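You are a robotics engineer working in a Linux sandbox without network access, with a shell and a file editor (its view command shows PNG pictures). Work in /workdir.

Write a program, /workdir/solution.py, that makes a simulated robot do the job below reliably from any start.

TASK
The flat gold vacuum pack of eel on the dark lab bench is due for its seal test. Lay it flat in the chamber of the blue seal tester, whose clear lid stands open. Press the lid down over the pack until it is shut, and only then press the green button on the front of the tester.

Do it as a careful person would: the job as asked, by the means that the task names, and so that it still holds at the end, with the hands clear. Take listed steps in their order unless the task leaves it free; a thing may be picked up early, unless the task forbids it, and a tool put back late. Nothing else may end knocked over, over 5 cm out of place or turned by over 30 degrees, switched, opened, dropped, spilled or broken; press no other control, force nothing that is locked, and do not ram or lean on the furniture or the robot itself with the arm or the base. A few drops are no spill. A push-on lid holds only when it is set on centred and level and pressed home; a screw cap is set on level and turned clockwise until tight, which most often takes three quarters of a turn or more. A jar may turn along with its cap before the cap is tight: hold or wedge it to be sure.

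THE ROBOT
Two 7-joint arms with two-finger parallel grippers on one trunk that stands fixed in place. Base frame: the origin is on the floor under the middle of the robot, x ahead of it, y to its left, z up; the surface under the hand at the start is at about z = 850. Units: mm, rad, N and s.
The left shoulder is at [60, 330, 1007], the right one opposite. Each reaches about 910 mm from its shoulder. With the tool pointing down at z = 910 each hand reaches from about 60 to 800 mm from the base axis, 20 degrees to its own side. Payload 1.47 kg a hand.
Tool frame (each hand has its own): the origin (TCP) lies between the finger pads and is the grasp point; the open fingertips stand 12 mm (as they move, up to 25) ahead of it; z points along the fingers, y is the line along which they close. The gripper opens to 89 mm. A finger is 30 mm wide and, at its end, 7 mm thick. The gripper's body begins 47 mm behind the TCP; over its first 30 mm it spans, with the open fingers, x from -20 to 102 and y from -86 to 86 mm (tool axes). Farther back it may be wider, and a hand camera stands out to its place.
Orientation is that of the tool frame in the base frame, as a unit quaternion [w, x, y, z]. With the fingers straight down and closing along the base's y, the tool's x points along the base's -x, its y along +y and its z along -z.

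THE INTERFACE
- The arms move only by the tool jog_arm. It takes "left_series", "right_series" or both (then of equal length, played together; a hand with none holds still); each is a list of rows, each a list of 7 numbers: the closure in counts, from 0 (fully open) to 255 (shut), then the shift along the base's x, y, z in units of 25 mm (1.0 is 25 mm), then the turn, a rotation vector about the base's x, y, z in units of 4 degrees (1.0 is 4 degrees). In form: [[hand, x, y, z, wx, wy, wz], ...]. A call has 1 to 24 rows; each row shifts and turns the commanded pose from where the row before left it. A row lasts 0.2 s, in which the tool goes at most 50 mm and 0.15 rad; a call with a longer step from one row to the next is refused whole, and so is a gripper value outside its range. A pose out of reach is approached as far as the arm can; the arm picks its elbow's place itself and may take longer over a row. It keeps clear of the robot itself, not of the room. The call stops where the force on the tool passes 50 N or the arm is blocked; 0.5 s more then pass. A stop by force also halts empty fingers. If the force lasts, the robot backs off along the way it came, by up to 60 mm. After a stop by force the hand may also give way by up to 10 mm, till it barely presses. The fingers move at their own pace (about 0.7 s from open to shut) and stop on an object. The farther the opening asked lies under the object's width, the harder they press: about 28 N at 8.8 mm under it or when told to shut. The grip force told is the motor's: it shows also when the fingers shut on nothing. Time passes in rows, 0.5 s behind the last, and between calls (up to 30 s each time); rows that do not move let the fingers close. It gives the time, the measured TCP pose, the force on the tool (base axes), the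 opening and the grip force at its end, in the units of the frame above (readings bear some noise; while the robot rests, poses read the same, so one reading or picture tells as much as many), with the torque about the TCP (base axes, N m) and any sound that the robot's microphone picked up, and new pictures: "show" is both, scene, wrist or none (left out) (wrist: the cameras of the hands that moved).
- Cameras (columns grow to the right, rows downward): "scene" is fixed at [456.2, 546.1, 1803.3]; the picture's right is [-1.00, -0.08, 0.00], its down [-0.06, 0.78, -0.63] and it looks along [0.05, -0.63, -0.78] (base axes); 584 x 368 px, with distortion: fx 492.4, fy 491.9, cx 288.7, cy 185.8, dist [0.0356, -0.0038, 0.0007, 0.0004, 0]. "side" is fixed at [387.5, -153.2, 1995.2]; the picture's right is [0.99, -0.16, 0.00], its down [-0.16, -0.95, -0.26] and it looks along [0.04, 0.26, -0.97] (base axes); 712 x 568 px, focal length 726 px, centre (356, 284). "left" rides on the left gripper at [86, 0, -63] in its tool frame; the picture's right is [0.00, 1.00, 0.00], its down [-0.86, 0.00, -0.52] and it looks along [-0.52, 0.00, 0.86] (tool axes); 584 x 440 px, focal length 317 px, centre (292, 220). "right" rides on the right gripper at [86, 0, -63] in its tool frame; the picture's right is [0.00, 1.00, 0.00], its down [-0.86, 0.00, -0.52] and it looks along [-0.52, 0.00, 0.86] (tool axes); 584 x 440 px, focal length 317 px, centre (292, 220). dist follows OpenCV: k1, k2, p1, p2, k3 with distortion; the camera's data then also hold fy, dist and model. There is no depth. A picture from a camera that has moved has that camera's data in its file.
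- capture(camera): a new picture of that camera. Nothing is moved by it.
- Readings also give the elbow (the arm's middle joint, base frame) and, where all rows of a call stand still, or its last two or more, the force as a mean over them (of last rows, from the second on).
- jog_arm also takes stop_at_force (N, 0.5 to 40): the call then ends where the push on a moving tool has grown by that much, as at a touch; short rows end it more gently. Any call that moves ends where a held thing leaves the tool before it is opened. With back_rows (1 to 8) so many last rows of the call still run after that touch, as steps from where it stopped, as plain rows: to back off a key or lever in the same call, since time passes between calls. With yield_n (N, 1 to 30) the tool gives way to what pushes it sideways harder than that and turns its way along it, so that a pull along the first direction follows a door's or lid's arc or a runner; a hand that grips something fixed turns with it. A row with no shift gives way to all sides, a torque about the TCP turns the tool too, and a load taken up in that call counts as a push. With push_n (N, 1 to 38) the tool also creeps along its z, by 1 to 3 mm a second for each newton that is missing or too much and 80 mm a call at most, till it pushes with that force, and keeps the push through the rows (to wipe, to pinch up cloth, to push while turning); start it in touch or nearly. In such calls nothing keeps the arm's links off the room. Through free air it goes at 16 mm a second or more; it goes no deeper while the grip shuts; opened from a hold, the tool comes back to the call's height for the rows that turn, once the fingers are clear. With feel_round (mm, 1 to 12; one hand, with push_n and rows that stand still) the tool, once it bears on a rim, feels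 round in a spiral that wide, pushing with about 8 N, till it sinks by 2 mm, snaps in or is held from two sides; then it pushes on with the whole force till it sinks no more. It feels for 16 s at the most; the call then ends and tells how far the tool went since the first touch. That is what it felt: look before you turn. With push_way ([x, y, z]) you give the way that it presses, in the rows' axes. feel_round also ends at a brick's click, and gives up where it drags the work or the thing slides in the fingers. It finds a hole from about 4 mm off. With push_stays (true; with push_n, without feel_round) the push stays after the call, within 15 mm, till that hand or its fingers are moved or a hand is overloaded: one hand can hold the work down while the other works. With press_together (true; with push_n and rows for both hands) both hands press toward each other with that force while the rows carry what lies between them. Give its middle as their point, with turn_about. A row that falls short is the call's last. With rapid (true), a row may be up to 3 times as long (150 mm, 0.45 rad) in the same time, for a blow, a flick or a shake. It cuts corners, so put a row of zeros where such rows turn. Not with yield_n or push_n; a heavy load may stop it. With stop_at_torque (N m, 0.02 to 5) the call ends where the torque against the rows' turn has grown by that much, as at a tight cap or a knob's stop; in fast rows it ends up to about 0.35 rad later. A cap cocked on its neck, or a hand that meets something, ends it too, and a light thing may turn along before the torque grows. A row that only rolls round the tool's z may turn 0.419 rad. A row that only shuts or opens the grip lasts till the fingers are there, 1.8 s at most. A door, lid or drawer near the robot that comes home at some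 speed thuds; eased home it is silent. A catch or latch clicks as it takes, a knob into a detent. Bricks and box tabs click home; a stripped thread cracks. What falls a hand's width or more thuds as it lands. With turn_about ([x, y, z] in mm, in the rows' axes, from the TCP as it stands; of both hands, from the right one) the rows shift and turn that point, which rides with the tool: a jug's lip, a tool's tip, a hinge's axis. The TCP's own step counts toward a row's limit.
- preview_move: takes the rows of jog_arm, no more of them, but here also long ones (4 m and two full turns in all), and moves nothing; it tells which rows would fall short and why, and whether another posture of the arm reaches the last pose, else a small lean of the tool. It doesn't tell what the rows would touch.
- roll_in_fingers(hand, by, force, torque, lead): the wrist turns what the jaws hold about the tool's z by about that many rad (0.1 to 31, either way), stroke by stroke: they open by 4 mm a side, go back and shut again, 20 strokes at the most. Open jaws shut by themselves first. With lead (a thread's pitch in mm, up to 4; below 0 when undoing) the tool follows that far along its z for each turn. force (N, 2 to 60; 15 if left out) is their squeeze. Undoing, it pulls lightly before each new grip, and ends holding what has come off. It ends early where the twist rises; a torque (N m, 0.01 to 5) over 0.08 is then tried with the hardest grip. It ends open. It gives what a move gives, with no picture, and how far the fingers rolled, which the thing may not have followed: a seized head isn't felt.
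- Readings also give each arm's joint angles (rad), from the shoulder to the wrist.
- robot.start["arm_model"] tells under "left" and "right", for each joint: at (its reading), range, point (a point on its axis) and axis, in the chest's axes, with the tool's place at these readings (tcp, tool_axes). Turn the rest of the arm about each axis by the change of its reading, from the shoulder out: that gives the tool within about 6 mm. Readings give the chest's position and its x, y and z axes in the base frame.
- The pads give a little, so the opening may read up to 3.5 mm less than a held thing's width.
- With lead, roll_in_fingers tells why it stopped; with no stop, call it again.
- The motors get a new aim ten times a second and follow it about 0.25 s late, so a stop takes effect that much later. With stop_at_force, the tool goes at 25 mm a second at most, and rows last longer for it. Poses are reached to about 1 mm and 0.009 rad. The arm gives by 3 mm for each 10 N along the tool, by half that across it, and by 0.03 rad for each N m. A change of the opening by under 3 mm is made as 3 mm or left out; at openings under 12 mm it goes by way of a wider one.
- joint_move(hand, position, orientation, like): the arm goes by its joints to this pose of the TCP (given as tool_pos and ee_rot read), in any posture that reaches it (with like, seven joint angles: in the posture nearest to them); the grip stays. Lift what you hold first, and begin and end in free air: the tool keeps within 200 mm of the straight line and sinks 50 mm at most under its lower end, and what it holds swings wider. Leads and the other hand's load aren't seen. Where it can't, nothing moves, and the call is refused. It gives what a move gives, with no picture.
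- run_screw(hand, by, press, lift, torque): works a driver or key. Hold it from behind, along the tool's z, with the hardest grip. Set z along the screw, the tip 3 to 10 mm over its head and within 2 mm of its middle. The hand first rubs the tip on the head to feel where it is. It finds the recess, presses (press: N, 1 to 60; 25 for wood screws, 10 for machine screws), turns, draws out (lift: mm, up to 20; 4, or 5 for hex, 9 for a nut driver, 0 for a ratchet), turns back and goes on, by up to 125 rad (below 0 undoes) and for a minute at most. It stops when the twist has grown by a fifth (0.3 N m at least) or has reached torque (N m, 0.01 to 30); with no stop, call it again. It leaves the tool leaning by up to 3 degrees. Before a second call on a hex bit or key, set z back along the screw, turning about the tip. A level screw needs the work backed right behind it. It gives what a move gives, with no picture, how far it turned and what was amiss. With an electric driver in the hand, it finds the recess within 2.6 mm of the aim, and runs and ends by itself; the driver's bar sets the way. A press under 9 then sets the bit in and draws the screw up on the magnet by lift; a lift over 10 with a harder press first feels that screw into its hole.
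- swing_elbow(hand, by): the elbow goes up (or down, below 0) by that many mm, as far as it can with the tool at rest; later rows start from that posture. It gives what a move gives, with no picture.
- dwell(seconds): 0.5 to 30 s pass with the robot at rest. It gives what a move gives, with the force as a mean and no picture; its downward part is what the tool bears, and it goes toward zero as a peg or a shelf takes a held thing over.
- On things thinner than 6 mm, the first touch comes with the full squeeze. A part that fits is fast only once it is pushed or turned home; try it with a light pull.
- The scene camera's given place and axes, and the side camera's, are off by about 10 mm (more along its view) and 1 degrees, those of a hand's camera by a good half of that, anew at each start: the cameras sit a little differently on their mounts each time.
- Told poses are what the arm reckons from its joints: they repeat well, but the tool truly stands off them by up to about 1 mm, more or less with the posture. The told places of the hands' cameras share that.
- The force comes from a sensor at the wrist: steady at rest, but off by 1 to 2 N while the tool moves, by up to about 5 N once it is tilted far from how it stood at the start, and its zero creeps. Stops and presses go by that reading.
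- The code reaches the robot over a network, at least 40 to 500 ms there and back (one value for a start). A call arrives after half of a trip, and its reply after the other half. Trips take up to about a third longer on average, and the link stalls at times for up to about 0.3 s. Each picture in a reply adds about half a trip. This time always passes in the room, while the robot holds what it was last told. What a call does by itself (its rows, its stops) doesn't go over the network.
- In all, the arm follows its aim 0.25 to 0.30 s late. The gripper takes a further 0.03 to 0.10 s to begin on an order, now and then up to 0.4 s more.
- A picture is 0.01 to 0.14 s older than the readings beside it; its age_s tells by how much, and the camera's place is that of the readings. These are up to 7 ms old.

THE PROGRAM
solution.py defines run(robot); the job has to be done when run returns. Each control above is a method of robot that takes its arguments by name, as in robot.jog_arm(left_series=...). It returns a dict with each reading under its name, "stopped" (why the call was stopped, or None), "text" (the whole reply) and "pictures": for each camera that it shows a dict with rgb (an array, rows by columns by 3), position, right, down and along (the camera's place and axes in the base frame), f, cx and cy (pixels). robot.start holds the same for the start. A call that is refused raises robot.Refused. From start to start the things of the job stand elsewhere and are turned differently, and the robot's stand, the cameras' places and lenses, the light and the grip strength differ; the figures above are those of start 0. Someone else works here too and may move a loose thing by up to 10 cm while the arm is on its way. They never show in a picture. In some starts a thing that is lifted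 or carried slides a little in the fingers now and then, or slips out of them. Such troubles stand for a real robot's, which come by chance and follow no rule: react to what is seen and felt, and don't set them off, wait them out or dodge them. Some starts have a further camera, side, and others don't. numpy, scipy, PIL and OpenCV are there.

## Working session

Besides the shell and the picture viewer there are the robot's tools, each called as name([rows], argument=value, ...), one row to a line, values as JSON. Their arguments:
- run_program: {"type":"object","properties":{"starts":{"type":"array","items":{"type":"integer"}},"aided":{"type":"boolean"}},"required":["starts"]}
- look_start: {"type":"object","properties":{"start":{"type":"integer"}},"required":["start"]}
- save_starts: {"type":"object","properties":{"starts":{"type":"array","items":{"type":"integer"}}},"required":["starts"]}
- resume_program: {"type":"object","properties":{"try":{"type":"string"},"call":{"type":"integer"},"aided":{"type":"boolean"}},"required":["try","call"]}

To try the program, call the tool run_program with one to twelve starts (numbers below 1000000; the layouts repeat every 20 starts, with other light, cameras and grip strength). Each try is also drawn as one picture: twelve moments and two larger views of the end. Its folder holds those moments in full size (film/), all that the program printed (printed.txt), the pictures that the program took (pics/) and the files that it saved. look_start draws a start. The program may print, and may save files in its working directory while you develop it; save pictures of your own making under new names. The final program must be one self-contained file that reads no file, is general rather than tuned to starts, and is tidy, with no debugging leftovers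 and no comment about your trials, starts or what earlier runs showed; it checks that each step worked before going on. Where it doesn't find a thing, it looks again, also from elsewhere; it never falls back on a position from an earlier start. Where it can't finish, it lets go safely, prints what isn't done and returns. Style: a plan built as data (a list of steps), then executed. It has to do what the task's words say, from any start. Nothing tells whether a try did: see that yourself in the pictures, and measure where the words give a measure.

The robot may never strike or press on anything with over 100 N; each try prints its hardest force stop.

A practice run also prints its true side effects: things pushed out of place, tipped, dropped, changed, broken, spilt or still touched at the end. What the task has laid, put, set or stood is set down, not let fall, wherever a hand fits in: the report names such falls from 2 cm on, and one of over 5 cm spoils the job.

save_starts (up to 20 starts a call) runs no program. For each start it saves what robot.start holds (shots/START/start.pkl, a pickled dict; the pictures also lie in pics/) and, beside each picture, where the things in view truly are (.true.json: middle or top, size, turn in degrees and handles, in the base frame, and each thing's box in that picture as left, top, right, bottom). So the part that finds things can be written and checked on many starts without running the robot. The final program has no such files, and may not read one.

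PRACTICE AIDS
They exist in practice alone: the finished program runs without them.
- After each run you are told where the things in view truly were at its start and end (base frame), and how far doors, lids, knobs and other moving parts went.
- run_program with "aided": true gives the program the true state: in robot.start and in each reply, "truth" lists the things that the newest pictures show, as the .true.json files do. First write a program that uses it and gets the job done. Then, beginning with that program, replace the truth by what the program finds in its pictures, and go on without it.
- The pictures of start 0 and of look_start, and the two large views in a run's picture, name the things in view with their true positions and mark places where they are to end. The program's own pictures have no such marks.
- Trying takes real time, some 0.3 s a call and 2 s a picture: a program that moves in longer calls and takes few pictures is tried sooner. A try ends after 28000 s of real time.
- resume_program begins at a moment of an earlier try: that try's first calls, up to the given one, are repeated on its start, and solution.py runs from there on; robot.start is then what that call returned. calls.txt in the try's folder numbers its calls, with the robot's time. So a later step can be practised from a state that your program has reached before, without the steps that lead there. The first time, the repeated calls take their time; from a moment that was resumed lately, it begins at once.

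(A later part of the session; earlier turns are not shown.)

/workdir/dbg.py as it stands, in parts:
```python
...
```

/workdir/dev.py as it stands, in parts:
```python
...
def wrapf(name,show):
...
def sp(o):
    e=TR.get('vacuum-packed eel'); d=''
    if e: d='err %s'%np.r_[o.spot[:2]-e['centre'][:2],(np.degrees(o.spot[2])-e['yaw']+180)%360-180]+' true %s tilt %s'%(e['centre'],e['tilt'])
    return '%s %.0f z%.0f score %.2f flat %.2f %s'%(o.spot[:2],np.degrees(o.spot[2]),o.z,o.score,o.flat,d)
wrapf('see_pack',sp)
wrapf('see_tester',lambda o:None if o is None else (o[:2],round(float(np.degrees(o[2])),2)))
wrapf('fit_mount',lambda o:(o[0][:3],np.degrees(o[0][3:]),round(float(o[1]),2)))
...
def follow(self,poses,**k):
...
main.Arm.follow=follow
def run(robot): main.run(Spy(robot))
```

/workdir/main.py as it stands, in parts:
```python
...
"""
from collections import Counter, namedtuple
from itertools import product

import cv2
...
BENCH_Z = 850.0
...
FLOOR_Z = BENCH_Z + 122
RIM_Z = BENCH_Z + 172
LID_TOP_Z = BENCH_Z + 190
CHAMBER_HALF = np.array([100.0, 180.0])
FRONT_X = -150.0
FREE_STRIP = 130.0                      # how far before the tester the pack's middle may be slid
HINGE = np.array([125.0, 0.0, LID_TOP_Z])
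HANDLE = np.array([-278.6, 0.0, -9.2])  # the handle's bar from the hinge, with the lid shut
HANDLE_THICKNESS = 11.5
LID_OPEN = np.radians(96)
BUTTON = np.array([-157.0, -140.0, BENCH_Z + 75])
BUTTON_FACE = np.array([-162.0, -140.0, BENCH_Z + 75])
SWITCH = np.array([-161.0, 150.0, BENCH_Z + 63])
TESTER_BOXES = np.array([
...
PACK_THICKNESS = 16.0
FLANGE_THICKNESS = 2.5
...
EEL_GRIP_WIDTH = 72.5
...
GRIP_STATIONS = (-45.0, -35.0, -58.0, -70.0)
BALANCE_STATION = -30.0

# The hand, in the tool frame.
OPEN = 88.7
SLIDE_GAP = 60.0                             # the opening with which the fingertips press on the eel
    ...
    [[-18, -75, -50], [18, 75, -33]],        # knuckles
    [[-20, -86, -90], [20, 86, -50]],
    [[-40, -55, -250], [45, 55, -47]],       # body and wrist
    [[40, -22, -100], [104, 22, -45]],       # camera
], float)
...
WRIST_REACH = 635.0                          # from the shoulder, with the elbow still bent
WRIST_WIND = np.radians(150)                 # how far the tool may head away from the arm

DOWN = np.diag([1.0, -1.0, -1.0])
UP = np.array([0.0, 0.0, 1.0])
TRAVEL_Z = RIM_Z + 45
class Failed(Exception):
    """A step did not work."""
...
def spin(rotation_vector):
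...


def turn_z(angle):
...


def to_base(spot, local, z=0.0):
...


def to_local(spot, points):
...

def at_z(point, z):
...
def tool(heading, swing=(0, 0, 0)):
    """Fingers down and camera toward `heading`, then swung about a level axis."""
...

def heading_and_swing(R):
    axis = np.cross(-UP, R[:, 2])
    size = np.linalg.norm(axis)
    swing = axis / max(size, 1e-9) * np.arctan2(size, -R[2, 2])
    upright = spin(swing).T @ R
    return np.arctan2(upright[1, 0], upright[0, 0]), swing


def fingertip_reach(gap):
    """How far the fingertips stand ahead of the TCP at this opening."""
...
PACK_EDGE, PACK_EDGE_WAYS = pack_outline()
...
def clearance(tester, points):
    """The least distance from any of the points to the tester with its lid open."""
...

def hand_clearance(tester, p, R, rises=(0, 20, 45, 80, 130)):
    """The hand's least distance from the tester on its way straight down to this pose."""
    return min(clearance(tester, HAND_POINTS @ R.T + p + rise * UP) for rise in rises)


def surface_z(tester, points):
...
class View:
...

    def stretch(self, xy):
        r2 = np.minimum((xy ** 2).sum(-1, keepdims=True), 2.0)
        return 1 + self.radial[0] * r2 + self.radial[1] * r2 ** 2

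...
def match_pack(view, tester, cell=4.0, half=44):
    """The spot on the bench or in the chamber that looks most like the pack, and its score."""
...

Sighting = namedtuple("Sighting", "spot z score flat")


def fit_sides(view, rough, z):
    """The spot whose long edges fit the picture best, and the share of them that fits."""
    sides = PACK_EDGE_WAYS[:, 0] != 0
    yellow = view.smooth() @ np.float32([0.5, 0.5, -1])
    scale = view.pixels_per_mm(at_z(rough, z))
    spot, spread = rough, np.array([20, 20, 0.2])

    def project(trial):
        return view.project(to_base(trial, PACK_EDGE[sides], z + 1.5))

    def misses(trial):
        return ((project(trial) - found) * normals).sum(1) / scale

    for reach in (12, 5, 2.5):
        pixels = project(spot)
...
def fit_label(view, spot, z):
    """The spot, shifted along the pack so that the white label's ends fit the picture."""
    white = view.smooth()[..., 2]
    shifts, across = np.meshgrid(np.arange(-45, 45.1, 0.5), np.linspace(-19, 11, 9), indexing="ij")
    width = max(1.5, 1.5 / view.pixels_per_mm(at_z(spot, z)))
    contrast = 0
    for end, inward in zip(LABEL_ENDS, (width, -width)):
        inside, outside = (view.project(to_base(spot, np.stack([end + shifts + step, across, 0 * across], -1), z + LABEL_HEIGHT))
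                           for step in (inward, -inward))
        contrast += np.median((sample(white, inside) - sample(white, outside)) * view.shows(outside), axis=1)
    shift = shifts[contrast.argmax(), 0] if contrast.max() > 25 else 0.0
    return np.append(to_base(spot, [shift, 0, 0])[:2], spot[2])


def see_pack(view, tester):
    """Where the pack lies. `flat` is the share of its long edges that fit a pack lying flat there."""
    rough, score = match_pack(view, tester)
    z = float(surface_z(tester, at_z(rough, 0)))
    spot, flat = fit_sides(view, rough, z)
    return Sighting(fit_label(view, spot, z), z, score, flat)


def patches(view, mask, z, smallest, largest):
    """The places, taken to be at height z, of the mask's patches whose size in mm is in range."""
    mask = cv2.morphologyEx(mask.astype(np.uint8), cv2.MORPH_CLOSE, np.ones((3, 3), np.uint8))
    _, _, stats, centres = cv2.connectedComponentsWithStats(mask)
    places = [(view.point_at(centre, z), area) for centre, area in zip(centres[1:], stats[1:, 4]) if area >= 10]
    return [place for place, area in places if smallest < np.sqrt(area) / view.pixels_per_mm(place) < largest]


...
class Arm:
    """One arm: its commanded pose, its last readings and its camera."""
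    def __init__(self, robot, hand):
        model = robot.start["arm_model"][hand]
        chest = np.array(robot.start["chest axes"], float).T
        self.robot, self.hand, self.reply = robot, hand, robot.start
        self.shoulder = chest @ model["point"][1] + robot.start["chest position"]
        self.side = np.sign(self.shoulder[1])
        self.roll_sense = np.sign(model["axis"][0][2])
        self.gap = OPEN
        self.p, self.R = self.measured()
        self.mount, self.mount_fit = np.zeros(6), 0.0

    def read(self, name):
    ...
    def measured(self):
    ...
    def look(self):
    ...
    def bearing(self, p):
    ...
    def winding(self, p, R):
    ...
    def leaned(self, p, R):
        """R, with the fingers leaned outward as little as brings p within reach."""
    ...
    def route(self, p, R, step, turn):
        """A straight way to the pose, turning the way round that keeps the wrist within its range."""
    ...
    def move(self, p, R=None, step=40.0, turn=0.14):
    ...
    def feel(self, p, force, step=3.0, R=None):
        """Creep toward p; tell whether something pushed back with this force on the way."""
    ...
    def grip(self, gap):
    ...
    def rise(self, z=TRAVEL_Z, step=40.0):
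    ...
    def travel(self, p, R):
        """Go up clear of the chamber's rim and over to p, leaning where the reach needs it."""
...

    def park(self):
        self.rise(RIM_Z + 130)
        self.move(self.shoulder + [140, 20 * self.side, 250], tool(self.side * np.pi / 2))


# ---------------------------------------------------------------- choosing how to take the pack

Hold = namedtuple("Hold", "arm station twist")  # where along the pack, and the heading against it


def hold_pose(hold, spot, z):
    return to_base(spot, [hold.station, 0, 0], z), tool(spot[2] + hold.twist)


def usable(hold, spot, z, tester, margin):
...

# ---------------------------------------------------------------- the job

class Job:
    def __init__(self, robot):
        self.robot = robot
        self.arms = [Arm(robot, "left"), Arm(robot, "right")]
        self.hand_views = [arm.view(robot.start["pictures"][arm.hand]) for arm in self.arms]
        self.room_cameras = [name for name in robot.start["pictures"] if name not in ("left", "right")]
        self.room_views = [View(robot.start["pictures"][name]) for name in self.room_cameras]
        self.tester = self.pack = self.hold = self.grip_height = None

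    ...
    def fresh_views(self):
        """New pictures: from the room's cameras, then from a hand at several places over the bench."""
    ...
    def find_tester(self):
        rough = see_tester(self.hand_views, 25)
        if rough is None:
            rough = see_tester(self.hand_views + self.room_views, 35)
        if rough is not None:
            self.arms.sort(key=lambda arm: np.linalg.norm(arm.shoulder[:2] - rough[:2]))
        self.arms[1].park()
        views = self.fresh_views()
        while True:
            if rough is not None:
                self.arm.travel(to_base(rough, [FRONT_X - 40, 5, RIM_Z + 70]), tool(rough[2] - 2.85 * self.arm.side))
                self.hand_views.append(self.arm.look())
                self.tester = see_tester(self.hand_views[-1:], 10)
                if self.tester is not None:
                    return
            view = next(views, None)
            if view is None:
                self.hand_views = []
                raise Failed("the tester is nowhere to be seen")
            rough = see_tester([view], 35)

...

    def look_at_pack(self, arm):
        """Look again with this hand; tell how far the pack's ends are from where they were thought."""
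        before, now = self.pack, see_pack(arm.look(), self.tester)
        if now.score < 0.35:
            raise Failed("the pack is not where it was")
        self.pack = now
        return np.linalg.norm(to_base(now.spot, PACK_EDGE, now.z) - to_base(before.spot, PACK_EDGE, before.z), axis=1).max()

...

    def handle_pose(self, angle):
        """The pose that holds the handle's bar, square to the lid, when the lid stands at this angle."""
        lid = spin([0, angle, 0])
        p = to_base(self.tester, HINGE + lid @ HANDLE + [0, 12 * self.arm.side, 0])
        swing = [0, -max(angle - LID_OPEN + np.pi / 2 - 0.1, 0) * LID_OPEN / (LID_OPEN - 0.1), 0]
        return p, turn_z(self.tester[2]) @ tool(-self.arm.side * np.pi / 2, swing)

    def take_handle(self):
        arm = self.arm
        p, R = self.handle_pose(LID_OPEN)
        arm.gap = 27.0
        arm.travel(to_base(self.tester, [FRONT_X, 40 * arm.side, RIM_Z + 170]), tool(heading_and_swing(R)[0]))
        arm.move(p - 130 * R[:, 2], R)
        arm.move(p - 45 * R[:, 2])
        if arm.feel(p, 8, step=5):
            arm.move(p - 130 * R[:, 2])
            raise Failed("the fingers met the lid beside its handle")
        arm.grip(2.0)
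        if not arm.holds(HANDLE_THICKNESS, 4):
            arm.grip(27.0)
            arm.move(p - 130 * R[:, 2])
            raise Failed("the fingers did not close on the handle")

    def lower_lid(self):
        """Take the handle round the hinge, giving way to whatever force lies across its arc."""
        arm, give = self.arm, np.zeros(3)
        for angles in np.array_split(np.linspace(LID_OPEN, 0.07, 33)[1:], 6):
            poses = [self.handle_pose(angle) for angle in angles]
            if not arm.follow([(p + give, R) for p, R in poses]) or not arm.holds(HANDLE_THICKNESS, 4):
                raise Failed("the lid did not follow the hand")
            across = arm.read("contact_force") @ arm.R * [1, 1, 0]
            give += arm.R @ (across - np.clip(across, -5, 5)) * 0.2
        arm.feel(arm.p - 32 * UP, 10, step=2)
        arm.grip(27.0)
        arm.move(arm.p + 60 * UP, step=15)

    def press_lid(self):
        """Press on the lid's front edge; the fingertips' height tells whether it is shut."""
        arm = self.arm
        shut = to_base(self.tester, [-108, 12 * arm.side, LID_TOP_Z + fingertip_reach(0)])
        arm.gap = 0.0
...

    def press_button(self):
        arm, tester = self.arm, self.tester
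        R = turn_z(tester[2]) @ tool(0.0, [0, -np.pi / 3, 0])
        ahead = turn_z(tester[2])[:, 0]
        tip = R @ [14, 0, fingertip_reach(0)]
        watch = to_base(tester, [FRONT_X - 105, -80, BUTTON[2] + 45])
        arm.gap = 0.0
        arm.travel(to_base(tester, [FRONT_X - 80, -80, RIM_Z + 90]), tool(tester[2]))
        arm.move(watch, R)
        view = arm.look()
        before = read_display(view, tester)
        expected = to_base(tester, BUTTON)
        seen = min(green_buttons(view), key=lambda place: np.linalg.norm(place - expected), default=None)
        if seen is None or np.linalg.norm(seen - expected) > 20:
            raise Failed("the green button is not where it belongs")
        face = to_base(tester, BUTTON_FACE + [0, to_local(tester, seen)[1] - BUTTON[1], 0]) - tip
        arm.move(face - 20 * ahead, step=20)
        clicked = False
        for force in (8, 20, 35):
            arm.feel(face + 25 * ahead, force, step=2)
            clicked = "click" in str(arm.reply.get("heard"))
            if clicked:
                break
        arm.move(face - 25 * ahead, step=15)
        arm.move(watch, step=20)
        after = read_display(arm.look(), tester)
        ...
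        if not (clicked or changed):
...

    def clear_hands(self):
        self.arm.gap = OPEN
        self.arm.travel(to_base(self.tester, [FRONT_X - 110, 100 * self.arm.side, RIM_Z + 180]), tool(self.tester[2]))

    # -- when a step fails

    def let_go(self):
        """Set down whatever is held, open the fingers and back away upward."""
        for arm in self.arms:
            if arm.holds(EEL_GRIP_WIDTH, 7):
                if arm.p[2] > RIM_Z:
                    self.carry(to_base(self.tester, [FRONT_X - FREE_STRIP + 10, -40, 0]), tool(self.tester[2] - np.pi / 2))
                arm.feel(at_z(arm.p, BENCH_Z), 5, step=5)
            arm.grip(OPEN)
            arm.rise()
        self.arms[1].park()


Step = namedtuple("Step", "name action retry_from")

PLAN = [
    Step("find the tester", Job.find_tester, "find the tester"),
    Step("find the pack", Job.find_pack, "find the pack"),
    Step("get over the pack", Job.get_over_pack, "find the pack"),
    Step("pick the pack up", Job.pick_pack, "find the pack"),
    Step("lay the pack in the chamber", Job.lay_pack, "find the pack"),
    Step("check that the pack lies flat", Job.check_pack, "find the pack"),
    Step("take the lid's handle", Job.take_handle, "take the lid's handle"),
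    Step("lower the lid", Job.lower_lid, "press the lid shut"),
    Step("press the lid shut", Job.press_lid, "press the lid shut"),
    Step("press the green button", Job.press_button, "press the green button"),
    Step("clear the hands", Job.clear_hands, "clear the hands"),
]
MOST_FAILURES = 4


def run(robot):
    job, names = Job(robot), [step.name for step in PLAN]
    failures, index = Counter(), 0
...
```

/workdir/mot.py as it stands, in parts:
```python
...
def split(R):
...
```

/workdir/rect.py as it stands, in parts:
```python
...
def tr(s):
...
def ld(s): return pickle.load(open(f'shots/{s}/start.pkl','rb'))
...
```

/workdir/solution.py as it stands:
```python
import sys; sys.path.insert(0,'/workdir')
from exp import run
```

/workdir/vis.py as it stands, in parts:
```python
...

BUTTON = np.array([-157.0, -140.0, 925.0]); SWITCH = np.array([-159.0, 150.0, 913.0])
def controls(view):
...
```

```bash
cd /workdir && cp main.py old/main_v1.py 2>/dev/null || (mkdir -p old && cp main.py old/main_v1.py); python3 - <<'E'
s=open('main.py').read()
def rep(a,b,n=1):
    global s
    assert s.count(a)>=1,a
    s=s.replace(a,b)
def between(a,b,new):
    global s
    i=s.index(a); j=s.index(b,i); s=s[:i]+new+s[j:]
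rep("from collections import Counter, namedtuple\n","from collections import Counter, namedtuple\nfrom contextlib import suppress\n")
rep("BUTTON = np.array([-157.0,","BUTTON = np.array([-155.0,")
rep("SWITCH = np.array([-161.0,","SWITCH = np.array([-159.0,")
rep("""    [[-20, -86, -90], [20, 86, -50]],
    [[-40, -55, -250], [45, 55, -47]],       # body and wrist
""","""    [[-20, -86, -90], [40, 86, -47]],
    [[-42, -55, -250], [45, 55, -77]],       # body and wrist
""")
rep("WRIST_WIND = np.radians(150)                 # how far the tool may head away from the arm\n",
"WRIST_WIND = np.radians(150)                 # how far the tool may head away from the arm\nPARKED_JOINTS = [-0.1, -0.8, 0.0, 1.8, 0.0, 2.2, 1.4]\n")
rep('''def heading_and_swing(R):''','''def pitched(heading, pitch):
    """Camera toward `heading`, and the fingers swung that way from straight down."""
    return tool(heading, turn_z(heading) @ [0, -pitch, 0])


def heading_and_swing(R):''')
rep('''def hand_clearance(''','''def pack_clearance(tester, spot, z):
    return clearance(tester, to_base(spot, PACK_EDGE, z + 25))


def hand_clearance(''')
# ---- seeing
rep('''    def stretch(self, xy):''','''    def carried(self, p, R, to_p, to_R):
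        """The same picture as if the hand that took it at p, R stood at to_p, to_R."""
        view = copy(self)
        view.position, view.axes = to_p + to_R @ R.T @ (self.position - p), to_R @ R.T @ self.axes
        return view

    def stretch(self, xy):''')
rep("from contextlib import suppress\n","from contextlib import suppress\nfrom copy import copy\n")
rep('Sighting = namedtuple("Sighting", "spot z score flat")\n\n\n','')
rep('''    """The spot, shifted along the pack so that the white label's ends fit the picture."""''','''    """The spot, shifted along the pack so that the white label's ends fit the picture, if they do."""''')
rep('''    shift = shifts[contrast.argmax(), 0] if contrast.max() > 25 else 0.0
    return np.append(to_base(spot, [shift, 0, 0])[:2], spot[2])
''','''    if contrast.max() < 25:
        return None
    return np.append(to_base(spot, [shifts[contrast.argmax(), 0], 0, 0])[:2], spot[2])
''')
between('def see_pack(','def patches(','''Sighting = namedtuple("Sighting", "spot z score flat")


def track_pack(view, near, z, score=1.0):
    """The pack near a known spot; `flat` tells whether its edges and label fit a pack lying flat."""
    spot, share = fit_sides(view, near, z)
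    labelled = fit_label(view, spot, z)
    return Sighting(spot if labelled is None else labelled, z, score, labelled is not None and share > 0.6)


def see_pack(view, tester):
    """The pack wherever the picture shows it."""
    rough, score = match_pack(view, tester)
    return track_pack(view, rough, float(surface_z(tester, at_z(rough, 0))), score)


''')
# ---- moving
between('    def park(self):','# ---------------------------------------------------------------- choosing','''    def park(self):
        """Draw back high by the shoulder, into a posture that leaves each joint room both ways."""
        p, R = self.shoulder + [140, 20 * self.side, 250], tool(self.side * np.pi / 2)
        if np.linalg.norm(p - self.p) < 5:
            return
        self.rise(RIM_Z + 130)
        self.follow(self.route(p, R, 40.0, 0.14))
        with suppress(self.robot.Refused):
            self.reply = self.robot.joint_move(hand=self.hand, position=p.tolist(), like=PARKED_JOINTS,
                                               orientation=np.roll(Rotation.from_matrix(R).as_quat(), 1).tolist())
            self.p, self.R = self.measured()


''')
between('Hold = namedtuple','# ---------------------------------------------------------------- the job','''Hold = namedtuple("Hold", "arm station twist height")  # along the pack, heading against it, TCP over its base

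PINCH_HEIGHT = FLANGE_THICKNESS + fingertip_reach(OPEN)
PRESS_HEIGHT = PACK_THICKNESS + fingertip_reach(SLIDE_GAP)


def hold_pose(hold, spot, z):
    """The hand's pose for this hold on a pack that lies at the spot, on a surface at height z."""
    return to_base(spot, [hold.station, 0, hold.height], z), tool(spot[2] + hold.twist)


def usable(hold, spot, z, tester, margin):
    p, R = hold_pose(hold, spot, z)
    return (abs(hold.arm.winding(p, R)) < WRIST_WIND - margin / 100
            and hold.arm.stretch(p + 50 * UP, R) < WRIST_REACH + 10 - 2 * margin
            and hand_clearance(tester, p, R) > margin)


def pinch_for(arm, spot, z, tester, margin):
    """A pinch across the eel that the arm reaches with room to spare, camera over the head if it can."""
    holds = [Hold(arm, station, twist, PINCH_HEIGHT) for station, twist in product(GRIP_STATIONS, (np.pi, 0.0))]
    return next((hold for hold in holds if usable(hold, spot, z, tester, margin)), None)


def slide_for(arms, picker, spot, z, tester):
    """A fingertip press on the eel, and the shortest slide after which the picker can pinch it."""
    twists = [side * np.pi / 2 + skew for skew in (0, 0.25, -0.25, 0.5, -0.5) for side in (1, -1)]
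    holds = [Hold(arm, station, twist, PRESS_HEIGHT) for arm, station, twist in product(arms, PRESS_STATIONS, twists)]
    holds = [hold for hold in holds if usable(hold, spot, z, tester, 7)]
    nearest = min(to_local(tester, at_z(spot, 0))[0], FRONT_X - FREE_STRIP)
    room = min(pack_clearance(tester, spot, z), 6.0) - 0.5
    ways = np.radians(np.arange(0, 360, 20)) if holds else []
    for distance, turn, way in product(np.arange(15, 300, 15), (0, 0.3, -0.3), ways):
        shift = np.array([distance * np.cos(way), distance * np.sin(way), turn])
        path = [spot + shift * k for k in np.linspace(1, 0, 6, endpoint=False)]
        if (to_local(tester, at_z(path[0], 0))[0] < nearest
                or any(pack_clearance(tester, on, z) < room for on in path)
                or not pinch_for(picker, path[0], z, tester, 12)):
            continue
        for hold in holds:
            if all(usable(hold, on, z, tester, 5) for on in path):
                return hold, shift
    raise Failed("there is no way to get a hold on the pack where it lies")


''')
rep("BALANCE_STATION = -30.0\n","PRESS_STATIONS = (-30.0, 0.0, -60.0)\n")
rep("self.tester = self.pack = self.hold = self.grip_height = None","self.tester = self.pack = self.hold = None")
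rep('''        self.arms[1].park()
        views = self.fresh_views()''','''        for arm in self.arms:
            arm.park()
        views = self.fresh_views()''')
between('    def look_at_pack(self','    def handle_pose(','''    def survey_pack(self):
        """Look straight down on the pack, following it if it is not where it was thought to be."""
        arm = self.arm
        arm.gap = OPEN
        for _ in range(4):
            before = self.pack.spot
            heading = arm.bearing(before)
            arm.travel(to_base(np.append(before[:2], heading), [-75, 0, self.pack.z + 290]), pitched(heading, 0.5))
            self.pack = see_pack(arm.look(), self.tester)
            if self.pack.score < 0.2:
                break
            if self.pack.score > 0.45 and np.linalg.norm(self.pack.spot[:2] - before[:2]) < 50:
                return
        raise Failed("the pack is not where it was")

    def close_in(self, hold):
        """Go to just over the hold and look; tell whether the pack still lies there."""
        arm, pack = hold.arm, self.pack
        p, R = hold_pose(hold, pack.spot, pack.z)
        arm.gap = OPEN
        arm.travel(at_z(p, max(TRAVEL_Z, p[2] + 100)), R)
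        arm.move(p + 50 * UP, R)
        now = track_pack(arm.look(), pack.spot, pack.z)
        if now.flat:
            self.pack = now
        return now.flat and usable(hold, now.spot, now.z, self.tester, 3)

    # -- moving the pack

    def get_over_pack(self):
        """End just over the pack, ready to pinch; slide it out first if it lies too tight or too far."""
        for _ in range(6):
            self.survey_pack()
            self.hold = pinch_for(self.arm, self.pack.spot, self.pack.z, self.tester, 7)
            if self.hold is None:
                self.slide_pack()
            elif self.close_in(self.hold):
                return
        raise Failed("the pack does not stay where the hand can take it")

    def slide_pack(self):
        hold, shift = slide_for(self.arms, self.arm, self.pack.spot, self.pack.z, self.tester)
        arm = hold.arm
        if arm is not self.arm:
            self.arm.park()
        if self.close_in(hold):
            pack = self.pack
            p, R = hold_pose(hold, pack.spot, pack.z)
            arm.gap = SLIDE_GAP
            arm.move(p + 15 * UP, R, step=10)
            if arm.feel(p - 8 * UP, 3):
                arm.move(arm.p - 3 * UP)
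                pressing = hold._replace(height=arm.p[2] - pack.z)
                arm.move(*hold_pose(pressing, pack.spot + shift, pack.z), step=8, turn=0.05)
                self.pack = pack._replace(spot=pack.spot + shift)
            arm.move(arm.p + 20 * UP)
        if arm is not self.arm:
            arm.park()

    def pick_pack(self):
        arm, pack = self.arm, self.pack
        p, R = hold_pose(self.hold, pack.spot, pack.z)
        arm.move(p + 22 * UP, R, step=15)
        if not arm.feel(p - 8 * UP, 3.5) or abs(arm.p[2] - p[2]) > 4:
            raise Failed("the fingertips did not land on the pack's flange")
        arm.move(arm.p + (fingertip_reach(EEL_GRIP_WIDTH) - fingertip_reach(OPEN) - 0.5) * UP)
        arm.grip(EEL_GRIP_WIDTH - 14)
        self.check_grip("the fingers did not close on the eel")
        self.hold = self.hold._replace(height=arm.read("tool_pos")[2] - pack.z)
        arm.move(arm.p + 12 * UP, step=4)
        self.check_grip("the pack slipped out as it was lifted")

    def check_grip(self, complaint):
        if not self.arm.holds(EEL_GRIP_WIDTH, 7):
            raise Failed(complaint)

    def carry(self, over, R):
        """Carry the pack to above this point, all of it higher than the chamber's rim."""
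        arm, hold = self.arm, self.hold
        edge = (PACK_EDGE - [hold.station, 0, hold.height]) @ tool(hold.twist)
        p = at_z(over, RIM_Z + 22 + hold.height)
        p[2] = RIM_Z + 22 - (edge @ arm.leaned(p + 20 * UP, R).T)[:, 2].min()
        arm.move(p, arm.leaned(p, R), step=25, turn=0.11)
        self.check_grip("the pack slipped out on the way")

    def laying_pose(self):
        """The pose that lays the pack along the middle of the chamber with the least turning and stretching."""
        arm, options = self.arm, []
        for yaw, nearer in product((np.pi / 2, -np.pi / 2), np.arange(4, 21, 4)):
            spot = np.append(to_base(self.tester, [-nearer, 0, 0])[:2], self.tester[2] + yaw)
            p, R = hold_pose(self.hold, spot, FLOOR_Z)
            turning = abs(arm.winding(p, R) - arm.winding(arm.p, arm.R))
            too_far = max(arm.stretch(p, R) - WRIST_REACH + 5, 0)
            options.append((turning + nearer / 8 + too_far / 10, p, R))
        return min(options, key=lambda option: option[0])[1:]

    def bring_pack(self):
        """Lift the pack clear of the tester's front and take it in over the front wall."""
        arm, pack = self.arm, self.pack
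        if pack.z == FLOOR_Z:
            return
        shifts = [np.array([length * np.cos(way), length * np.sin(way), 0])
                  for length, way in product((0, 10, 20, 30, 45), np.radians(np.arange(0, 360, 30)))]
        edge = to_base(pack.spot, PACK_EDGE, BUTTON[2])
        away = max(shifts, key=lambda s: min(clearance(self.tester, edge + s), 14) - np.linalg.norm(s) / 100)
        if away.any():
            arm.move(arm.p + away, step=10)
        self.carry(arm.p, arm.R)
        p, R = self.laying_pose()
        self.carry(to_base(self.tester, [FRONT_X - 90, to_local(self.tester, p)[1], 0]), R)
        self.carry(p, R)

    def check_hold(self):
        """Look at the pack in the fingers, and take account of how it has slid there."""
        arm, hold = self.arm, self.hold
        view = arm.look().carried(*arm.measured(), *hold_pose(hold, np.zeros(3), 0))
        held = track_pack(view, np.zeros(3), 0)
        if held.flat:
            self.hold = hold._replace(station=hold.station - held.spot[0], twist=hold.twist - held.spot[2])

    def lay_pack(self):
        arm = self.arm
        self.check_hold()
        p, R = self.laying_pose()
        over = at_z(p, arm.p[2])
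        arm.move(over, arm.leaned(over, R), step=10, turn=0.05)
        low = at_z(p, min(p[2] + 22, arm.p[2]))
        touched = arm.feel(low, 5, step=5, R=arm.leaned(low, R)) or arm.feel(p - 6 * UP, 5, R=R)
        self.check_grip("the pack slipped out over the chamber")
        if not touched or arm.p[2] > p[2] + 14:
            raise Failed("the pack did not come down on the chamber's floor")
        arm.grip(OPEN)
        arm.move(arm.p + 25 * UP, arm.leaned(arm.p + 25 * UP, R), step=10)

    def check_pack(self):
        self.pack = self.pack._replace(spot=self.tester, z=FLOOR_Z)
        self.survey_pack()
        edge = to_local(self.tester, to_base(self.pack.spot, PACK_EDGE))[:, :2]
        if not self.pack.flat or (np.abs(edge) > CHAMBER_HALF + 4).any():
            raise Failed("the pack does not lie flat in the chamber")

    # -- the lid and the button

''')
between('    def handle_pose(','    def press_button(','''    def handle_pose(self, angle):
        """The pose with the handle's bar between the fingertips: level at the open lid, down at the shut one."""
        bar = to_base(self.tester, HINGE + spin([0, angle, 0]) @ HANDLE + [0, 12 * self.arm.side, 0])
        R = turn_z(self.tester[2]) @ tool(-self.arm.side * np.pi / 2, [0, -angle / LID_OPEN * np.pi / 2, 0])
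        return bar - HANDLE_DEPTH * R[:, 2], R

    def take_handle(self):
        arm = self.arm
        p, R = self.handle_pose(LID_OPEN)
        arm.gap = HANDLE_GAP
        arm.travel(to_base(self.tester, [FRONT_X, 40 * arm.side, RIM_Z + 200]), tool(heading_and_swing(R)[0]))
        arm.move(p - 120 * R[:, 2], R)
        arm.move(p - 40 * R[:, 2])
        if arm.feel(p, 8, step=5):
            raise Failed("the fingers met the lid beside its handle")
        arm.grip(2.0)
        if not arm.holds(HANDLE_THICKNESS, 4):
            raise Failed("the fingers did not close on the handle")

    def lower_lid(self):
        """Take the handle round the hinge, giving way to whatever force lies across its arc."""
        arm, give = self.arm, np.zeros(3)
        for angles in np.array_split(np.linspace(LID_OPEN, 0.06, 33)[1:], 8):
            poses = [self.handle_pose(angle) for angle in angles]
            if not arm.follow([(p + give, R) for p, R in poses]) or arm.read("gripper_force") < 6:
                raise Failed("the lid did not follow the hand")
            across = arm.read("contact_force") @ arm.R * [1, 1, 0]
            give += arm.R @ (across - np.clip(across, -5, 5)) * 0.2
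        arm.feel(arm.p - 28 * UP, 8, step=2)
        arm.grip(HANDLE_GAP)
        arm.move(arm.p + 60 * UP, step=15)

    def press_lid(self):
        """Press on the lid's front edge; the height of a light touch afterwards tells whether it is shut."""
        arm = self.arm
        shut = to_base(self.tester, [-108, 12 * arm.side, LID_TOP_Z + fingertip_reach(0)])

        def lid_gap():
            arm.move(shut + 20 * UP)
            return arm.p[2] - shut[2] if arm.feel(shut - 8 * UP, 3, step=2) else -np.inf

        arm.gap = 0.0
        arm.travel(shut + 40 * UP, self.handle_pose(0)[1])
        if lid_gap() < -4:
            raise Failed("the lid is not down")
        for force in (15, 35):
            arm.feel(shut - 18 * UP, force, step=1.5)
            if abs(lid_gap()) < 3:
                arm.move(shut + 40 * UP)
                return
        raise Failed("the lid does not stay shut")

''')
rep("HANDLE_THICKNESS = 11.5\n","HANDLE_THICKNESS = 11.5\nHANDLE_GAP, HANDLE_DEPTH = 27.0, 9.0    # the opening that goes round it, and its place ahead of the TCP\n")
rep("R = turn_z(tester[2]) @ tool(0.0, [0, -np.pi / 3, 0])","R = pitched(tester[2], np.pi / 3)")
rep("watch = to_base(tester, [FRONT_X - 105, -80, BUTTON[2] + 45])","watch = to_base(tester, [FRONT_X - 100, -100, BUTTON[2] + 60])")
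rep("arm.travel(to_base(tester, [FRONT_X - 80, -80, RIM_Z + 90]), tool(tester[2]))","arm.travel(to_base(tester, [FRONT_X - 80, -100, RIM_Z + 90]), tool(tester[2]))")
between('    def clear_hands(self):','Step = namedtuple','''    def clear_hands(self):
        self.arm.gap = OPEN
        self.arm.park()

    # -- when a step fails

    def set_pack_down(self):
        """Put a pack that is still in the fingers down on the bench."""
        arm = self.arm
        if not arm.holds(EEL_GRIP_WIDTH, 7):
            return
        if arm.p[2] > FLOOR_Z:
            self.carry(arm.p, tool(heading_and_swing(arm.R)[0]))
            p, R = self.laying_pose()
            self.carry(to_base(self.tester, [FRONT_X - 110, to_local(self.tester, p)[1], 0]), R)
        arm.feel(at_z(arm.p, BENCH_Z + 10), 5, step=5)

    def let_go(self):
        """Set down what is held, loosen the fingers, back out along them and park."""
        with suppress(Failed, self.robot.Refused):
            self.set_pack_down()
        for arm in self.arms:
            with suppress(Failed, self.robot.Refused):
                if not arm.parked():
                    arm.grip(min(OPEN, arm.read("finger_gap") + 16))
                    arm.follow(arm.route(arm.p - 50 * arm.R[:, 2], arm.R, 15.0, 0.1))
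                    arm.gap = OPEN
                    arm.park()


''')
rep('''        p, R = self.shoulder + [140, 20 * self.side, 250], tool(self.side * np.pi / 2)
        if np.linalg.norm(p - self.p) < 5:
            return
''','''        if self.parked():
            return
        p, R = self.parking, tool(self.side * np.pi / 2)
''')
rep('''    def park(self):''','''    def parked(self):
        return np.linalg.norm(self.parking - self.p) < 5

    def park(self):''')
rep('''        self.roll_sense =''','''        self.parking = self.shoulder + [140, 20 * self.side, 250]
        self.roll_sense =''')
between('PLAN = [','def run(','''PLAN = [
    Step("find the tester", Job.find_tester, "find the tester"),
    Step("find the pack", Job.find_pack, "find the pack"),
    Step("get over the pack", Job.get_over_pack, "find the pack"),
    Step("pick the pack up", Job.pick_pack, "find the pack"),
    Step("bring the pack over the chamber", Job.bring_pack, "find the pack"),
    Step("lay the pack in the chamber", Job.lay_pack, "find the pack"),
    Step("check that the pack lies flat", Job.check_pack, "find the pack"),
    Step("take the lid's handle", Job.take_handle, "take the lid's handle"),
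    Step("lower the lid", Job.lower_lid, "press the lid shut"),
    Step("press the lid shut", Job.press_lid, "take the lid's handle"),
    Step("press the green button", Job.press_button, "press the green button"),
    Step("clear the hands", Job.clear_hands, "clear the hands"),
]
MOST_FAILURES = 5


''')
open('main.py','w').write(s)

s=open('dev.py').read()
s=s.replace("wrapf('see_pack',sp)","wrapf('track_pack',sp)")
s=s.replace("    if e: d='err","    if o.z==0: return 'IN HAND %s %.1f flat %s'%(o.spot[:2],np.degrees(o.spot[2]),o.flat)+(' true %s yaw %s tilt %s'%(e['centre'],e['yaw'],e['tilt']) if e else '')\n    if e: d='err")
s=s.replace("wrapf('see_tester'","wrapf('fit_sides',lambda o:round(float(o[1]),2))\nwrapf('see_tester'")
open('dev.py','w').write(s)
E
python3 -c "import main"; echo "import sys; sys.path.insert(0,'/workdir')
from dev import run" > solution.py
cat > t_plan.py <<'E'
from dbg import *
from rect import ld,tr
import time,sys
class R: pass
def arms(s):
    r=R(); r.start=ld(s); return [Arm(r,'left'),Arm(r,'right')]
def plan(A,S,T,z=850.):
    h=pinch_for(A[0],S,z,T,7)
    if h: return 'pinch %.0f %.1f'%(h.station,h.twist)
    t=time.time()
    try:
        h,sh=slide_for(A,A[0],S,z,T); return 'slide %s %.0f %.2f %s cpu%.1f'%(h.arm.hand,h.station,h.twist,sh,time.time()-t)
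    except Failed: return 'NONE cpu%.1f'%(time.time()-t)
def lay(s):
    T=tr(s); e=T['vacuum-packed eel']; c=T['seal tester chamber']; c=c.get('top') or c.get('centre')
    return np.r_[e['centre'][:2],np.radians(e['yaw'])],np.array([c[0],c[1],0.])
if __name__=='__main__':
    A=arms(0); rng=np.random.default_rng(0)
    for s in range(20):
        S,T=lay(s); print(s,T[:2],S[:2],round(np.degrees(S[2])),plan(A,S,T))
    n=0;cnt=Counter()
    for s in list(range(20))*12:
        S,T=lay(s); a=rng.uniform(0,6.28); S=S+np.r_[rng.uniform(30,100)*np.array([np.cos(a),np.sin(a)]),rng.normal(0,.2)]
        if pack_clearance(T,S,850)<1 or S[0]<T[0]-335+20: continue
        r=plan(A,S,T); cnt[' '.join(r.split()[:2]) if r[0]=='s' else r.split()[0]]+=1
        if r[0]=='N' or ('cpu' in r and float(r.split('cpu')[1])>8): print(s,S[:2]-T[:2],round(np.degrees(S[2])),T[:2],r)
    print(cnt)
E
timeout 550 python3 t_plan.py
```

```text
0 [590. 150.] [330. -48.] 63 pinch -45 3.1
1 [590.  50.] [ 304. -166.] -85 pinch -45 0.0
2 [640. 100.] [420. 222.] -87 slide left 0 -1.32 [-28.19  10.26   0.  ] cpu0.3
3 [640.  50.] [ 455. -274.] -39 pinch -45 0.0
4 [640. 150.] [ 465. -165.] 1 pinch -45 3.1
5 [690.  50.] [ 432. -207.] -119 pinch -45 0.0
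6 [590. 150.] [327. -70.] 68 pinch -45 3.1
7 [640. 150.] [ 426. -165.] 119 pinch -45 3.1
8 [640. 100.] [384. -50.] 120 slide left -30 1.57 [-11.49   9.64  -0.3 ] cpu0.2
9 [590. 150.] [298.  -3.] 93 pinch -45 3.1
10 [590. 150.] [331. 105.] -116 pinch -35 0.0
11 [690. 150.] [426. 229.] -70 pinch -45 3.1
12 [640. 150.] [ 380. -106.] -113 pinch -45 0.0
13 [640. 100.] [ 388. -132.] -95 pinch -45 0.0
14 [590.  50.] [375. -87.] -77 slide left -30 -1.57 [-7.5  12.99  0.3 ] cpu0.3
15 [640. 100.] [ 396. -229.] 46 pinch -45 3.1
16 [590. 150.] [ 354. -162.] 180 pinch -45 0.0
17 [590. 100.] [ 403. -212.] -12 pinch -45 3.1
18 [590.  50.] [335. -78.] -120 slide left -30 -1.32 [-7.5  12.99  0.3 ] cpu0.4
19 [640. 100.] [394. 175.] -85 slide left -30 -1.32 [-14.1    5.13   0.3 ] cpu0.3
Counter({'pinch': 98, 'slide left': 13, 'slide right': 11})
```

```bash
cd /workdir && python3 - <<'E'
s=open('dev.py').read()
s=s.replace("TR={}\n","""TR={}
import builtins
def print(*a):
    with open('log.txt','a') as f: builtins.print(*a,file=f)
def both(*a):
    print(*a)
    if not str(a[0]).startswith('done'): builtins.print(*a)
main.print=both
""")
open('dev.py','w').write(s)
E
```

```text
(no output)
```

run_program(starts=[2,3,5,6,8,9,10,11], aided=true)

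```text
start 2: the program ran to its end; ended at 149 s after 75 calls; force stops 0; side effects: none; picture: runs/014_start2/film.png
truly, at the start (base frame, mm): vacuum-packed eel middle [420.0, 222.0, 858.0], turned -87.0 degrees; seal tester chamber top [640.0, 100.0, 972.0], turned -90.0 degrees; seal tester lid middle [769.0, 100.0, 1165.0], turned to 96.0 degrees (shut 0.0, open 96.0); seal tester test button middle [482.0, -40.0, 925.0], slid to -0.0 (shut 0.0, open 4.0); seal tester power switch middle [479.0, 250.0, 915.0], turned to 90.0 degrees (shut 0.0, open 90.0)
truly, at the end (base frame, mm): vacuum-packed eel middle [638.0, 97.0, 980.0], turned -90.0 degrees; seal tester chamber top [640.0, 100.0, 972.0], turned -90.0 degrees; seal tester lid middle [640.0, 100.0, 1031.0], turned to -0.0 degrees (shut 0.0, open 96.0); seal tester test button middle [482.0, -40.0, 925.0], slid to -0.0 (shut 0.0, open 4.0)
truly, parts that move: seal tester lid turns from 0 (shut) to 96 (open) degrees: 96 at the start, -0 to 96 on the way, -0 at the end; seal tester test button slides from 0 (shut) to 4 (open) mm: -0 at the start, -0 to 2.9 on the way, -0 at the end; seal tester power switch turns from 0 (shut) to 90 (open) degrees: 90 at the start, 90 to 90 on the way, 90 at the end; swab reader read button slides from 0 (shut) to 4 (open) mm: -0 at the start, -0 to -0 on the way, -0 at the end; north lab bench fifth unit top drawer slides from 0 (shut) to 432 (open) mm: 0 at the start, 0 to 0 on the way, 0 at the end; north lab bench fifth unit second drawer slides from 0 (shut) to 432 (open) mm: 0 at the start, 0 to 0 on the way, 0 at the end; north lab bench sixth unit top drawer slides from 0 (shut) to 432 (open) mm: 0 at the start, 0 to 0 on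 the way, 0 at the end

start 3: the program ran to its end; ended at 149 s after 65 calls; force stops 0; side effects: none; picture: runs/014_start3/film.png
truly, at the start (base frame, mm): vacuum-packed eel middle [455.0, -274.0, 858.0], turned -39.0 degrees; seal tester chamber top [640.0, 50.0, 972.0], turned -90.0 degrees; seal tester lid middle [769.0, 50.0, 1165.0], turned to 96.0 degrees (shut 0.0, open 96.0); seal tester test button middle [482.0, -90.0, 925.0], slid to -0.0 (shut 0.0, open 4.0); seal tester power switch middle [479.0, 200.0, 915.0], turned to 90.0 degrees (shut 0.0, open 90.0); swab reader read button middle [562.0, 540.0, 920.0], slid to -0.0 (shut 0.0, open 4.0)
truly, at the end (base frame, mm): vacuum-packed eel middle [637.0, 49.0, 980.0], turned -91.0 degrees; seal tester chamber top [640.0, 50.0, 972.0], turned -90.0 degrees; seal tester lid middle [640.0, 50.0, 1031.0], turned to -0.0 degrees (shut 0.0, open 96.0); seal tester test button middle [482.0, -90.0, 925.0], slid to -0.0 (shut 0.0, open 4.0)
truly, parts that move: seal tester lid turns from 0 (shut) to 96 (open) degrees: 96 at the start, -0 to 96 on the way, -0 at the end; seal tester test button slides from 0 (shut) to 4 (open) mm: -0 at the start, -0 to 3.2 on the way, -0 at the end; seal tester power switch turns from 0 (shut) to 90 (open) degrees: 90 at the start, 90 to 90 on the way, 90 at the end; swab reader read button slides from 0 (shut) to 4 (open) mm: -0 at the start, -0 to -0 on the way, -0 at the end; north lab bench sixth unit top drawer slides from 0 (shut) to 432 (open) mm: 0 at the start, 0 to 0 on the way, 0 at the end; north lab bench fifth unit top drawer slides from 0 (shut) to 432 (open) mm: 0 at the start, 0 to 0 on the way, 0 at the end

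start 5: the program ran to its end; ended at 133 s after 66 calls; force stops 0; side effects: none; picture: runs/014_start5/film.png
truly, at the start (base frame, mm): vacuum-packed eel middle [432.0, -207.0, 858.0], turned -119.0 degrees; seal tester chamber top [690.0, 50.0, 972.0], turned -90.0 degrees; seal tester lid middle [819.0, 50.0, 1165.0], turned to 96.0 degrees (shut 0.0, open 96.0); seal tester test button middle [532.0, -90.0, 925.0], slid to -0.0 (shut 0.0, open 4.0); seal tester power switch middle [529.0, 200.0, 915.0], turned to 90.0 degrees (shut 0.0, open 90.0)
truly, at the end (base frame, mm): vacuum-packed eel middle [685.0, 47.0, 980.0], turned -90.0 degrees; seal tester chamber top [690.0, 50.0, 972.0], turned -90.0 degrees; seal tester lid middle [690.0, 50.0, 1031.0], turned to -0.0 degrees (shut 0.0, open 96.0); seal tester test button middle [532.0, -90.0, 925.0], slid to -0.0 (shut 0.0, open 4.0)
truly, parts that move: seal tester lid turns from 0 (shut) to 96 (open) degrees: 96 at the start, -0 to 96 on the way, -0 at the end; seal tester test button slides from 0 (shut) to 4 (open) mm: -0 at the start, -0 to 3.7 on the way, -0 at the end; seal tester power switch turns from 0 (shut) to 90 (open) degrees: 90 at the start, 90 to 90 on the way, 90 at the end; north lab bench sixth unit top drawer slides from 0 (shut) to 432 (open) mm: 0 at the start, 0 to 0 on the way, 0 at the end; north lab bench fifth unit top drawer slides from 0 (shut) to 432 (open) mm: 0 at the start, 0 to 0 on the way, 0 at the end

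start 6: the program ran to its end; ended at 127 s after 65 calls; force stops 0; side effects: none; picture: runs/014_start6/film.png
truly, at the start (base frame, mm): vacuum-packed eel middle [327.0, -70.0, 858.0], turned 68.0 degrees; seal tester chamber top [590.0, 150.0, 972.0], turned -90.0 degrees; seal tester lid middle [719.0, 150.0, 1165.0], turned to 96.0 degrees (shut 0.0, open 96.0); seal tester test button middle [432.0, 10.0, 925.0], slid to -0.0 (shut 0.0, open 4.0); seal tester power switch middle [429.0, 300.0, 915.0], turned to 90.0 degrees (shut 0.0, open 90.0)
truly, at the end (base frame, mm): vacuum-packed eel middle [588.0, 150.0, 980.0], turned 90.0 degrees; seal tester chamber top [590.0, 150.0, 972.0], turned -90.0 degrees; seal tester lid middle [590.0, 150.0, 1031.0], turned to -0.0 degrees (shut 0.0, open 96.0); seal tester test button middle [432.0, 10.0, 925.0], slid to -0.0 (shut 0.0, open 4.0); seal tester power switch middle [429.0, 300.0, 915.0], turned to 90.0 degrees (shut 0.0, open 90.0)
truly, parts that move: seal tester lid turns from 0 (shut) to 96 (open) degrees: 96 at the start, -0 to 96 on the way, -0 at the end; seal tester test button slides from 0 (shut) to 4 (open) mm: -0 at the start, -0 to 3 on the way, -0 at the end; seal tester power switch turns from 0 (shut) to 90 (open) degrees: 90 at the start, 90 to 90 on the way, 90 at the end; north lab bench sixth unit top drawer slides from 0 (shut) to 432 (open) mm: 0 at the start, 0 to 0 on the way, 0 at the end; north lab bench fifth unit top drawer slides from 0 (shut) to 432 (open) mm: 0 at the start, 0 to 0 on the way, 0 at the end

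start 8: the program ran to its end; ended at 174 s after 87 calls; force stops 0; side effects: none; picture: runs/014_start8/film.png
truly, at the start (base frame, mm): vacuum-packed eel middle [384.0, -50.0, 858.0], turned 120.0 degrees; seal tester chamber top [640.0, 100.0, 972.0], turned -90.0 degrees; seal tester lid middle [769.0, 100.0, 1165.0], turned to 96.0 degrees (shut 0.0, open 96.0); seal tester test button middle [482.0, -40.0, 925.0], slid to -0.0 (shut 0.0, open 4.0); seal tester power switch middle [479.0, 250.0, 915.0], turned to 90.0 degrees (shut 0.0, open 90.0)
truly, at the end (base frame, mm): vacuum-packed eel middle [636.0, 100.0, 980.0], turned 90.0 degrees; seal tester chamber top [640.0, 100.0, 972.0], turned -90.0 degrees; seal tester lid middle [640.0, 100.0, 1031.0], turned to -0.0 degrees (shut 0.0, open 96.0); seal tester test button middle [482.0, -40.0, 925.0], slid to -0.0 (shut 0.0, open 4.0)
truly, parts that move: seal tester lid turns from 0 (shut) to 96 (open) degrees: 96 at the start, -0 to 96 on the way, -0 at the end; seal tester test button slides from 0 (shut) to 4 (open) mm: -0 at the start, -0 to 3.6 on the way, -0 at the end; seal tester power switch turns from 0 (shut) to 90 (open) degrees: 90 at the start, 90 to 90 on the way, 90 at the end; north lab bench sixth unit top drawer slides from 0 (shut) to 432 (open) mm: 0 at the start, 0 to 0 on the way, 0 at the end

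start 9: the program ran to its end; ended at 139 s after 64 calls; force stops 0; side effects: none; picture: runs/014_start9/film.png
truly, at the start (base frame, mm): vacuum-packed eel middle [298.0, -3.0, 858.0], turned 93.0 degrees; seal tester chamber top [590.0, 150.0, 972.0], turned -90.0 degrees; seal tester lid middle [719.0, 150.0, 1165.0], turned to 96.0 degrees (shut 0.0, open 96.0); seal tester test button middle [432.0, 10.0, 925.0], slid to -0.0 (shut 0.0, open 4.0); seal tester power switch middle [429.0, 300.0, 915.0], turned to 90.0 degrees (shut 0.0, open 90.0)
truly, at the end (base frame, mm): vacuum-packed eel middle [586.0, 151.0, 980.0], turned 90.0 degrees; seal tester chamber top [590.0, 150.0, 972.0], turned -90.0 degrees; seal tester lid middle [590.0, 150.0, 1031.0], turned to -0.0 degrees (shut 0.0, open 96.0); seal tester test button middle [432.0, 10.0, 925.0], slid to -0.0 (shut 0.0, open 4.0); seal tester power switch middle [429.0, 300.0, 915.0], turned to 90.0 degrees (shut 0.0, open 90.0)
truly, parts that move: seal tester lid turns from 0 (shut) to 96 (open) degrees: 96 at the start, -0 to 96 on the way, -0 at the end; seal tester test button slides from 0 (shut) to 4 (open) mm: -0 at the start, -0 to 3 on the way, -0 at the end; seal tester power switch turns from 0 (shut) to 90 (open) degrees: 90 at the start, 90 to 90 on the way, 90 at the end; north lab bench sixth unit top drawer slides from 0 (shut) to 432 (open) mm: 0 at the start, 0 to 0 on the way, 0 at the end; north lab bench fifth unit top drawer slides from 0 (shut) to 432 (open) mm: 0 at the start, 0 to 0 on the way, 0 at the end

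start 10: the program ran to its end; ended at 128 s after 65 calls; force stops 0; side effects: none; picture: runs/014_start10/film.png
truly, at the start (base frame, mm): vacuum-packed eel middle [331.0, 105.0, 858.0], turned -116.0 degrees; seal tester chamber top [590.0, 150.0, 972.0], turned -90.0 degrees; seal tester lid middle [719.0, 150.0, 1165.0], turned to 96.0 degrees (shut 0.0, open 96.0); seal tester test button middle [432.0, 10.0, 925.0], slid to -0.0 (shut 0.0, open 4.0); seal tester power switch middle [429.0, 300.0, 915.0], turned to 90.0 degrees (shut 0.0, open 90.0); swab reader read button middle [512.0, 640.0, 920.0], slid to -0.0 (shut 0.0, open 4.0)
truly, at the end (base frame, mm): vacuum-packed eel middle [587.0, 150.0, 980.0], turned -90.0 degrees; seal tester chamber top [590.0, 150.0, 972.0], turned -90.0 degrees; seal tester lid middle [590.0, 150.0, 1031.0], turned to -0.0 degrees (shut 0.0, open 96.0); seal tester test button middle [432.0, 10.0, 925.0], slid to -0.0 (shut 0.0, open 4.0); seal tester power switch middle [429.0, 300.0, 915.0], turned to 90.0 degrees (shut 0.0, open 90.0)
truly, parts that move: seal tester lid turns from 0 (shut) to 96 (open) degrees: 96 at the start, -0 to 96 on the way, -0 at the end; seal tester test button slides from 0 (shut) to 4 (open) mm: -0 at the start, -0 to 2.9 on the way, -0 at the end; seal tester power switch turns from 0 (shut) to 90 (open) degrees: 90 at the start, 90 to 90 on the way, 90 at the end; swab reader read button slides from 0 (shut) to 4 (open) mm: -0 at the start, -0 to -0 on the way, -0 at the end; north lab bench sixth unit top drawer slides from 0 (shut) to 432 (open) mm: 0 at the start, 0 to 0 on the way, 0 at the end; north lab bench fifth unit top drawer slides from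 0 (shut) to 432 (open) mm: 0 at the start, 0 to 0 on the way, 0 at the end

start 11: the program ran to its end; ended at 121 s after 63 calls; force stops 0; side effects: none; picture: runs/014_start11/film.png
truly, at the start (base frame, mm): vacuum-packed eel middle [426.0, 229.0, 858.0], turned -70.0 degrees; seal tester chamber top [690.0, 150.0, 972.0], turned -90.0 degrees; seal tester lid middle [819.0, 150.0, 1165.0], turned to 96.0 degrees (shut 0.0, open 96.0); seal tester test button middle [532.0, 10.0, 925.0], slid to -0.0 (shut 0.0, open 4.0); seal tester power switch middle [529.0, 300.0, 915.0], turned to 90.0 degrees (shut 0.0, open 90.0)
truly, at the end (base frame, mm): vacuum-packed eel middle [685.0, 150.0, 980.0], turned -92.0 degrees; seal tester chamber top [690.0, 150.0, 972.0], turned -90.0 degrees; seal tester lid middle [690.0, 150.0, 1031.0], turned to -0.0 degrees (shut 0.0, open 96.0); seal tester test button middle [532.0, 10.0, 925.0], slid to -0.0 (shut 0.0, open 4.0)
truly, parts that move: seal tester lid turns from 0 (shut) to 96 (open) degrees: 96 at the start, -0 to 96 on the way, -0 at the end; seal tester test button slides from 0 (shut) to 4 (open) mm: -0 at the start, -0 to 3.7 on the way, -0 at the end; seal tester power switch turns from 0 (shut) to 90 (open) degrees: 90 at the start, 90 to 90 on the way, 90 at the end; north lab bench fifth unit top drawer slides from 0 (shut) to 432 (open) mm: 0 at the start, 0 to 0 on the way, 0 at the end; swab reader read button slides from 0 (shut) to 4 (open) mm: -0 at the start, -0 to -0 on the way, -0 at the end; north lab bench fifth unit second drawer slides from 0 (shut) to 432 (open) mm: 0 at the start, 0 to 0 on the way, 0 at the end; north lab bench sixth unit top drawer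 slides from 0 (shut) to 432 (open) mm: 0 at the start, 0 to 0 on the way, 0 at the end
```

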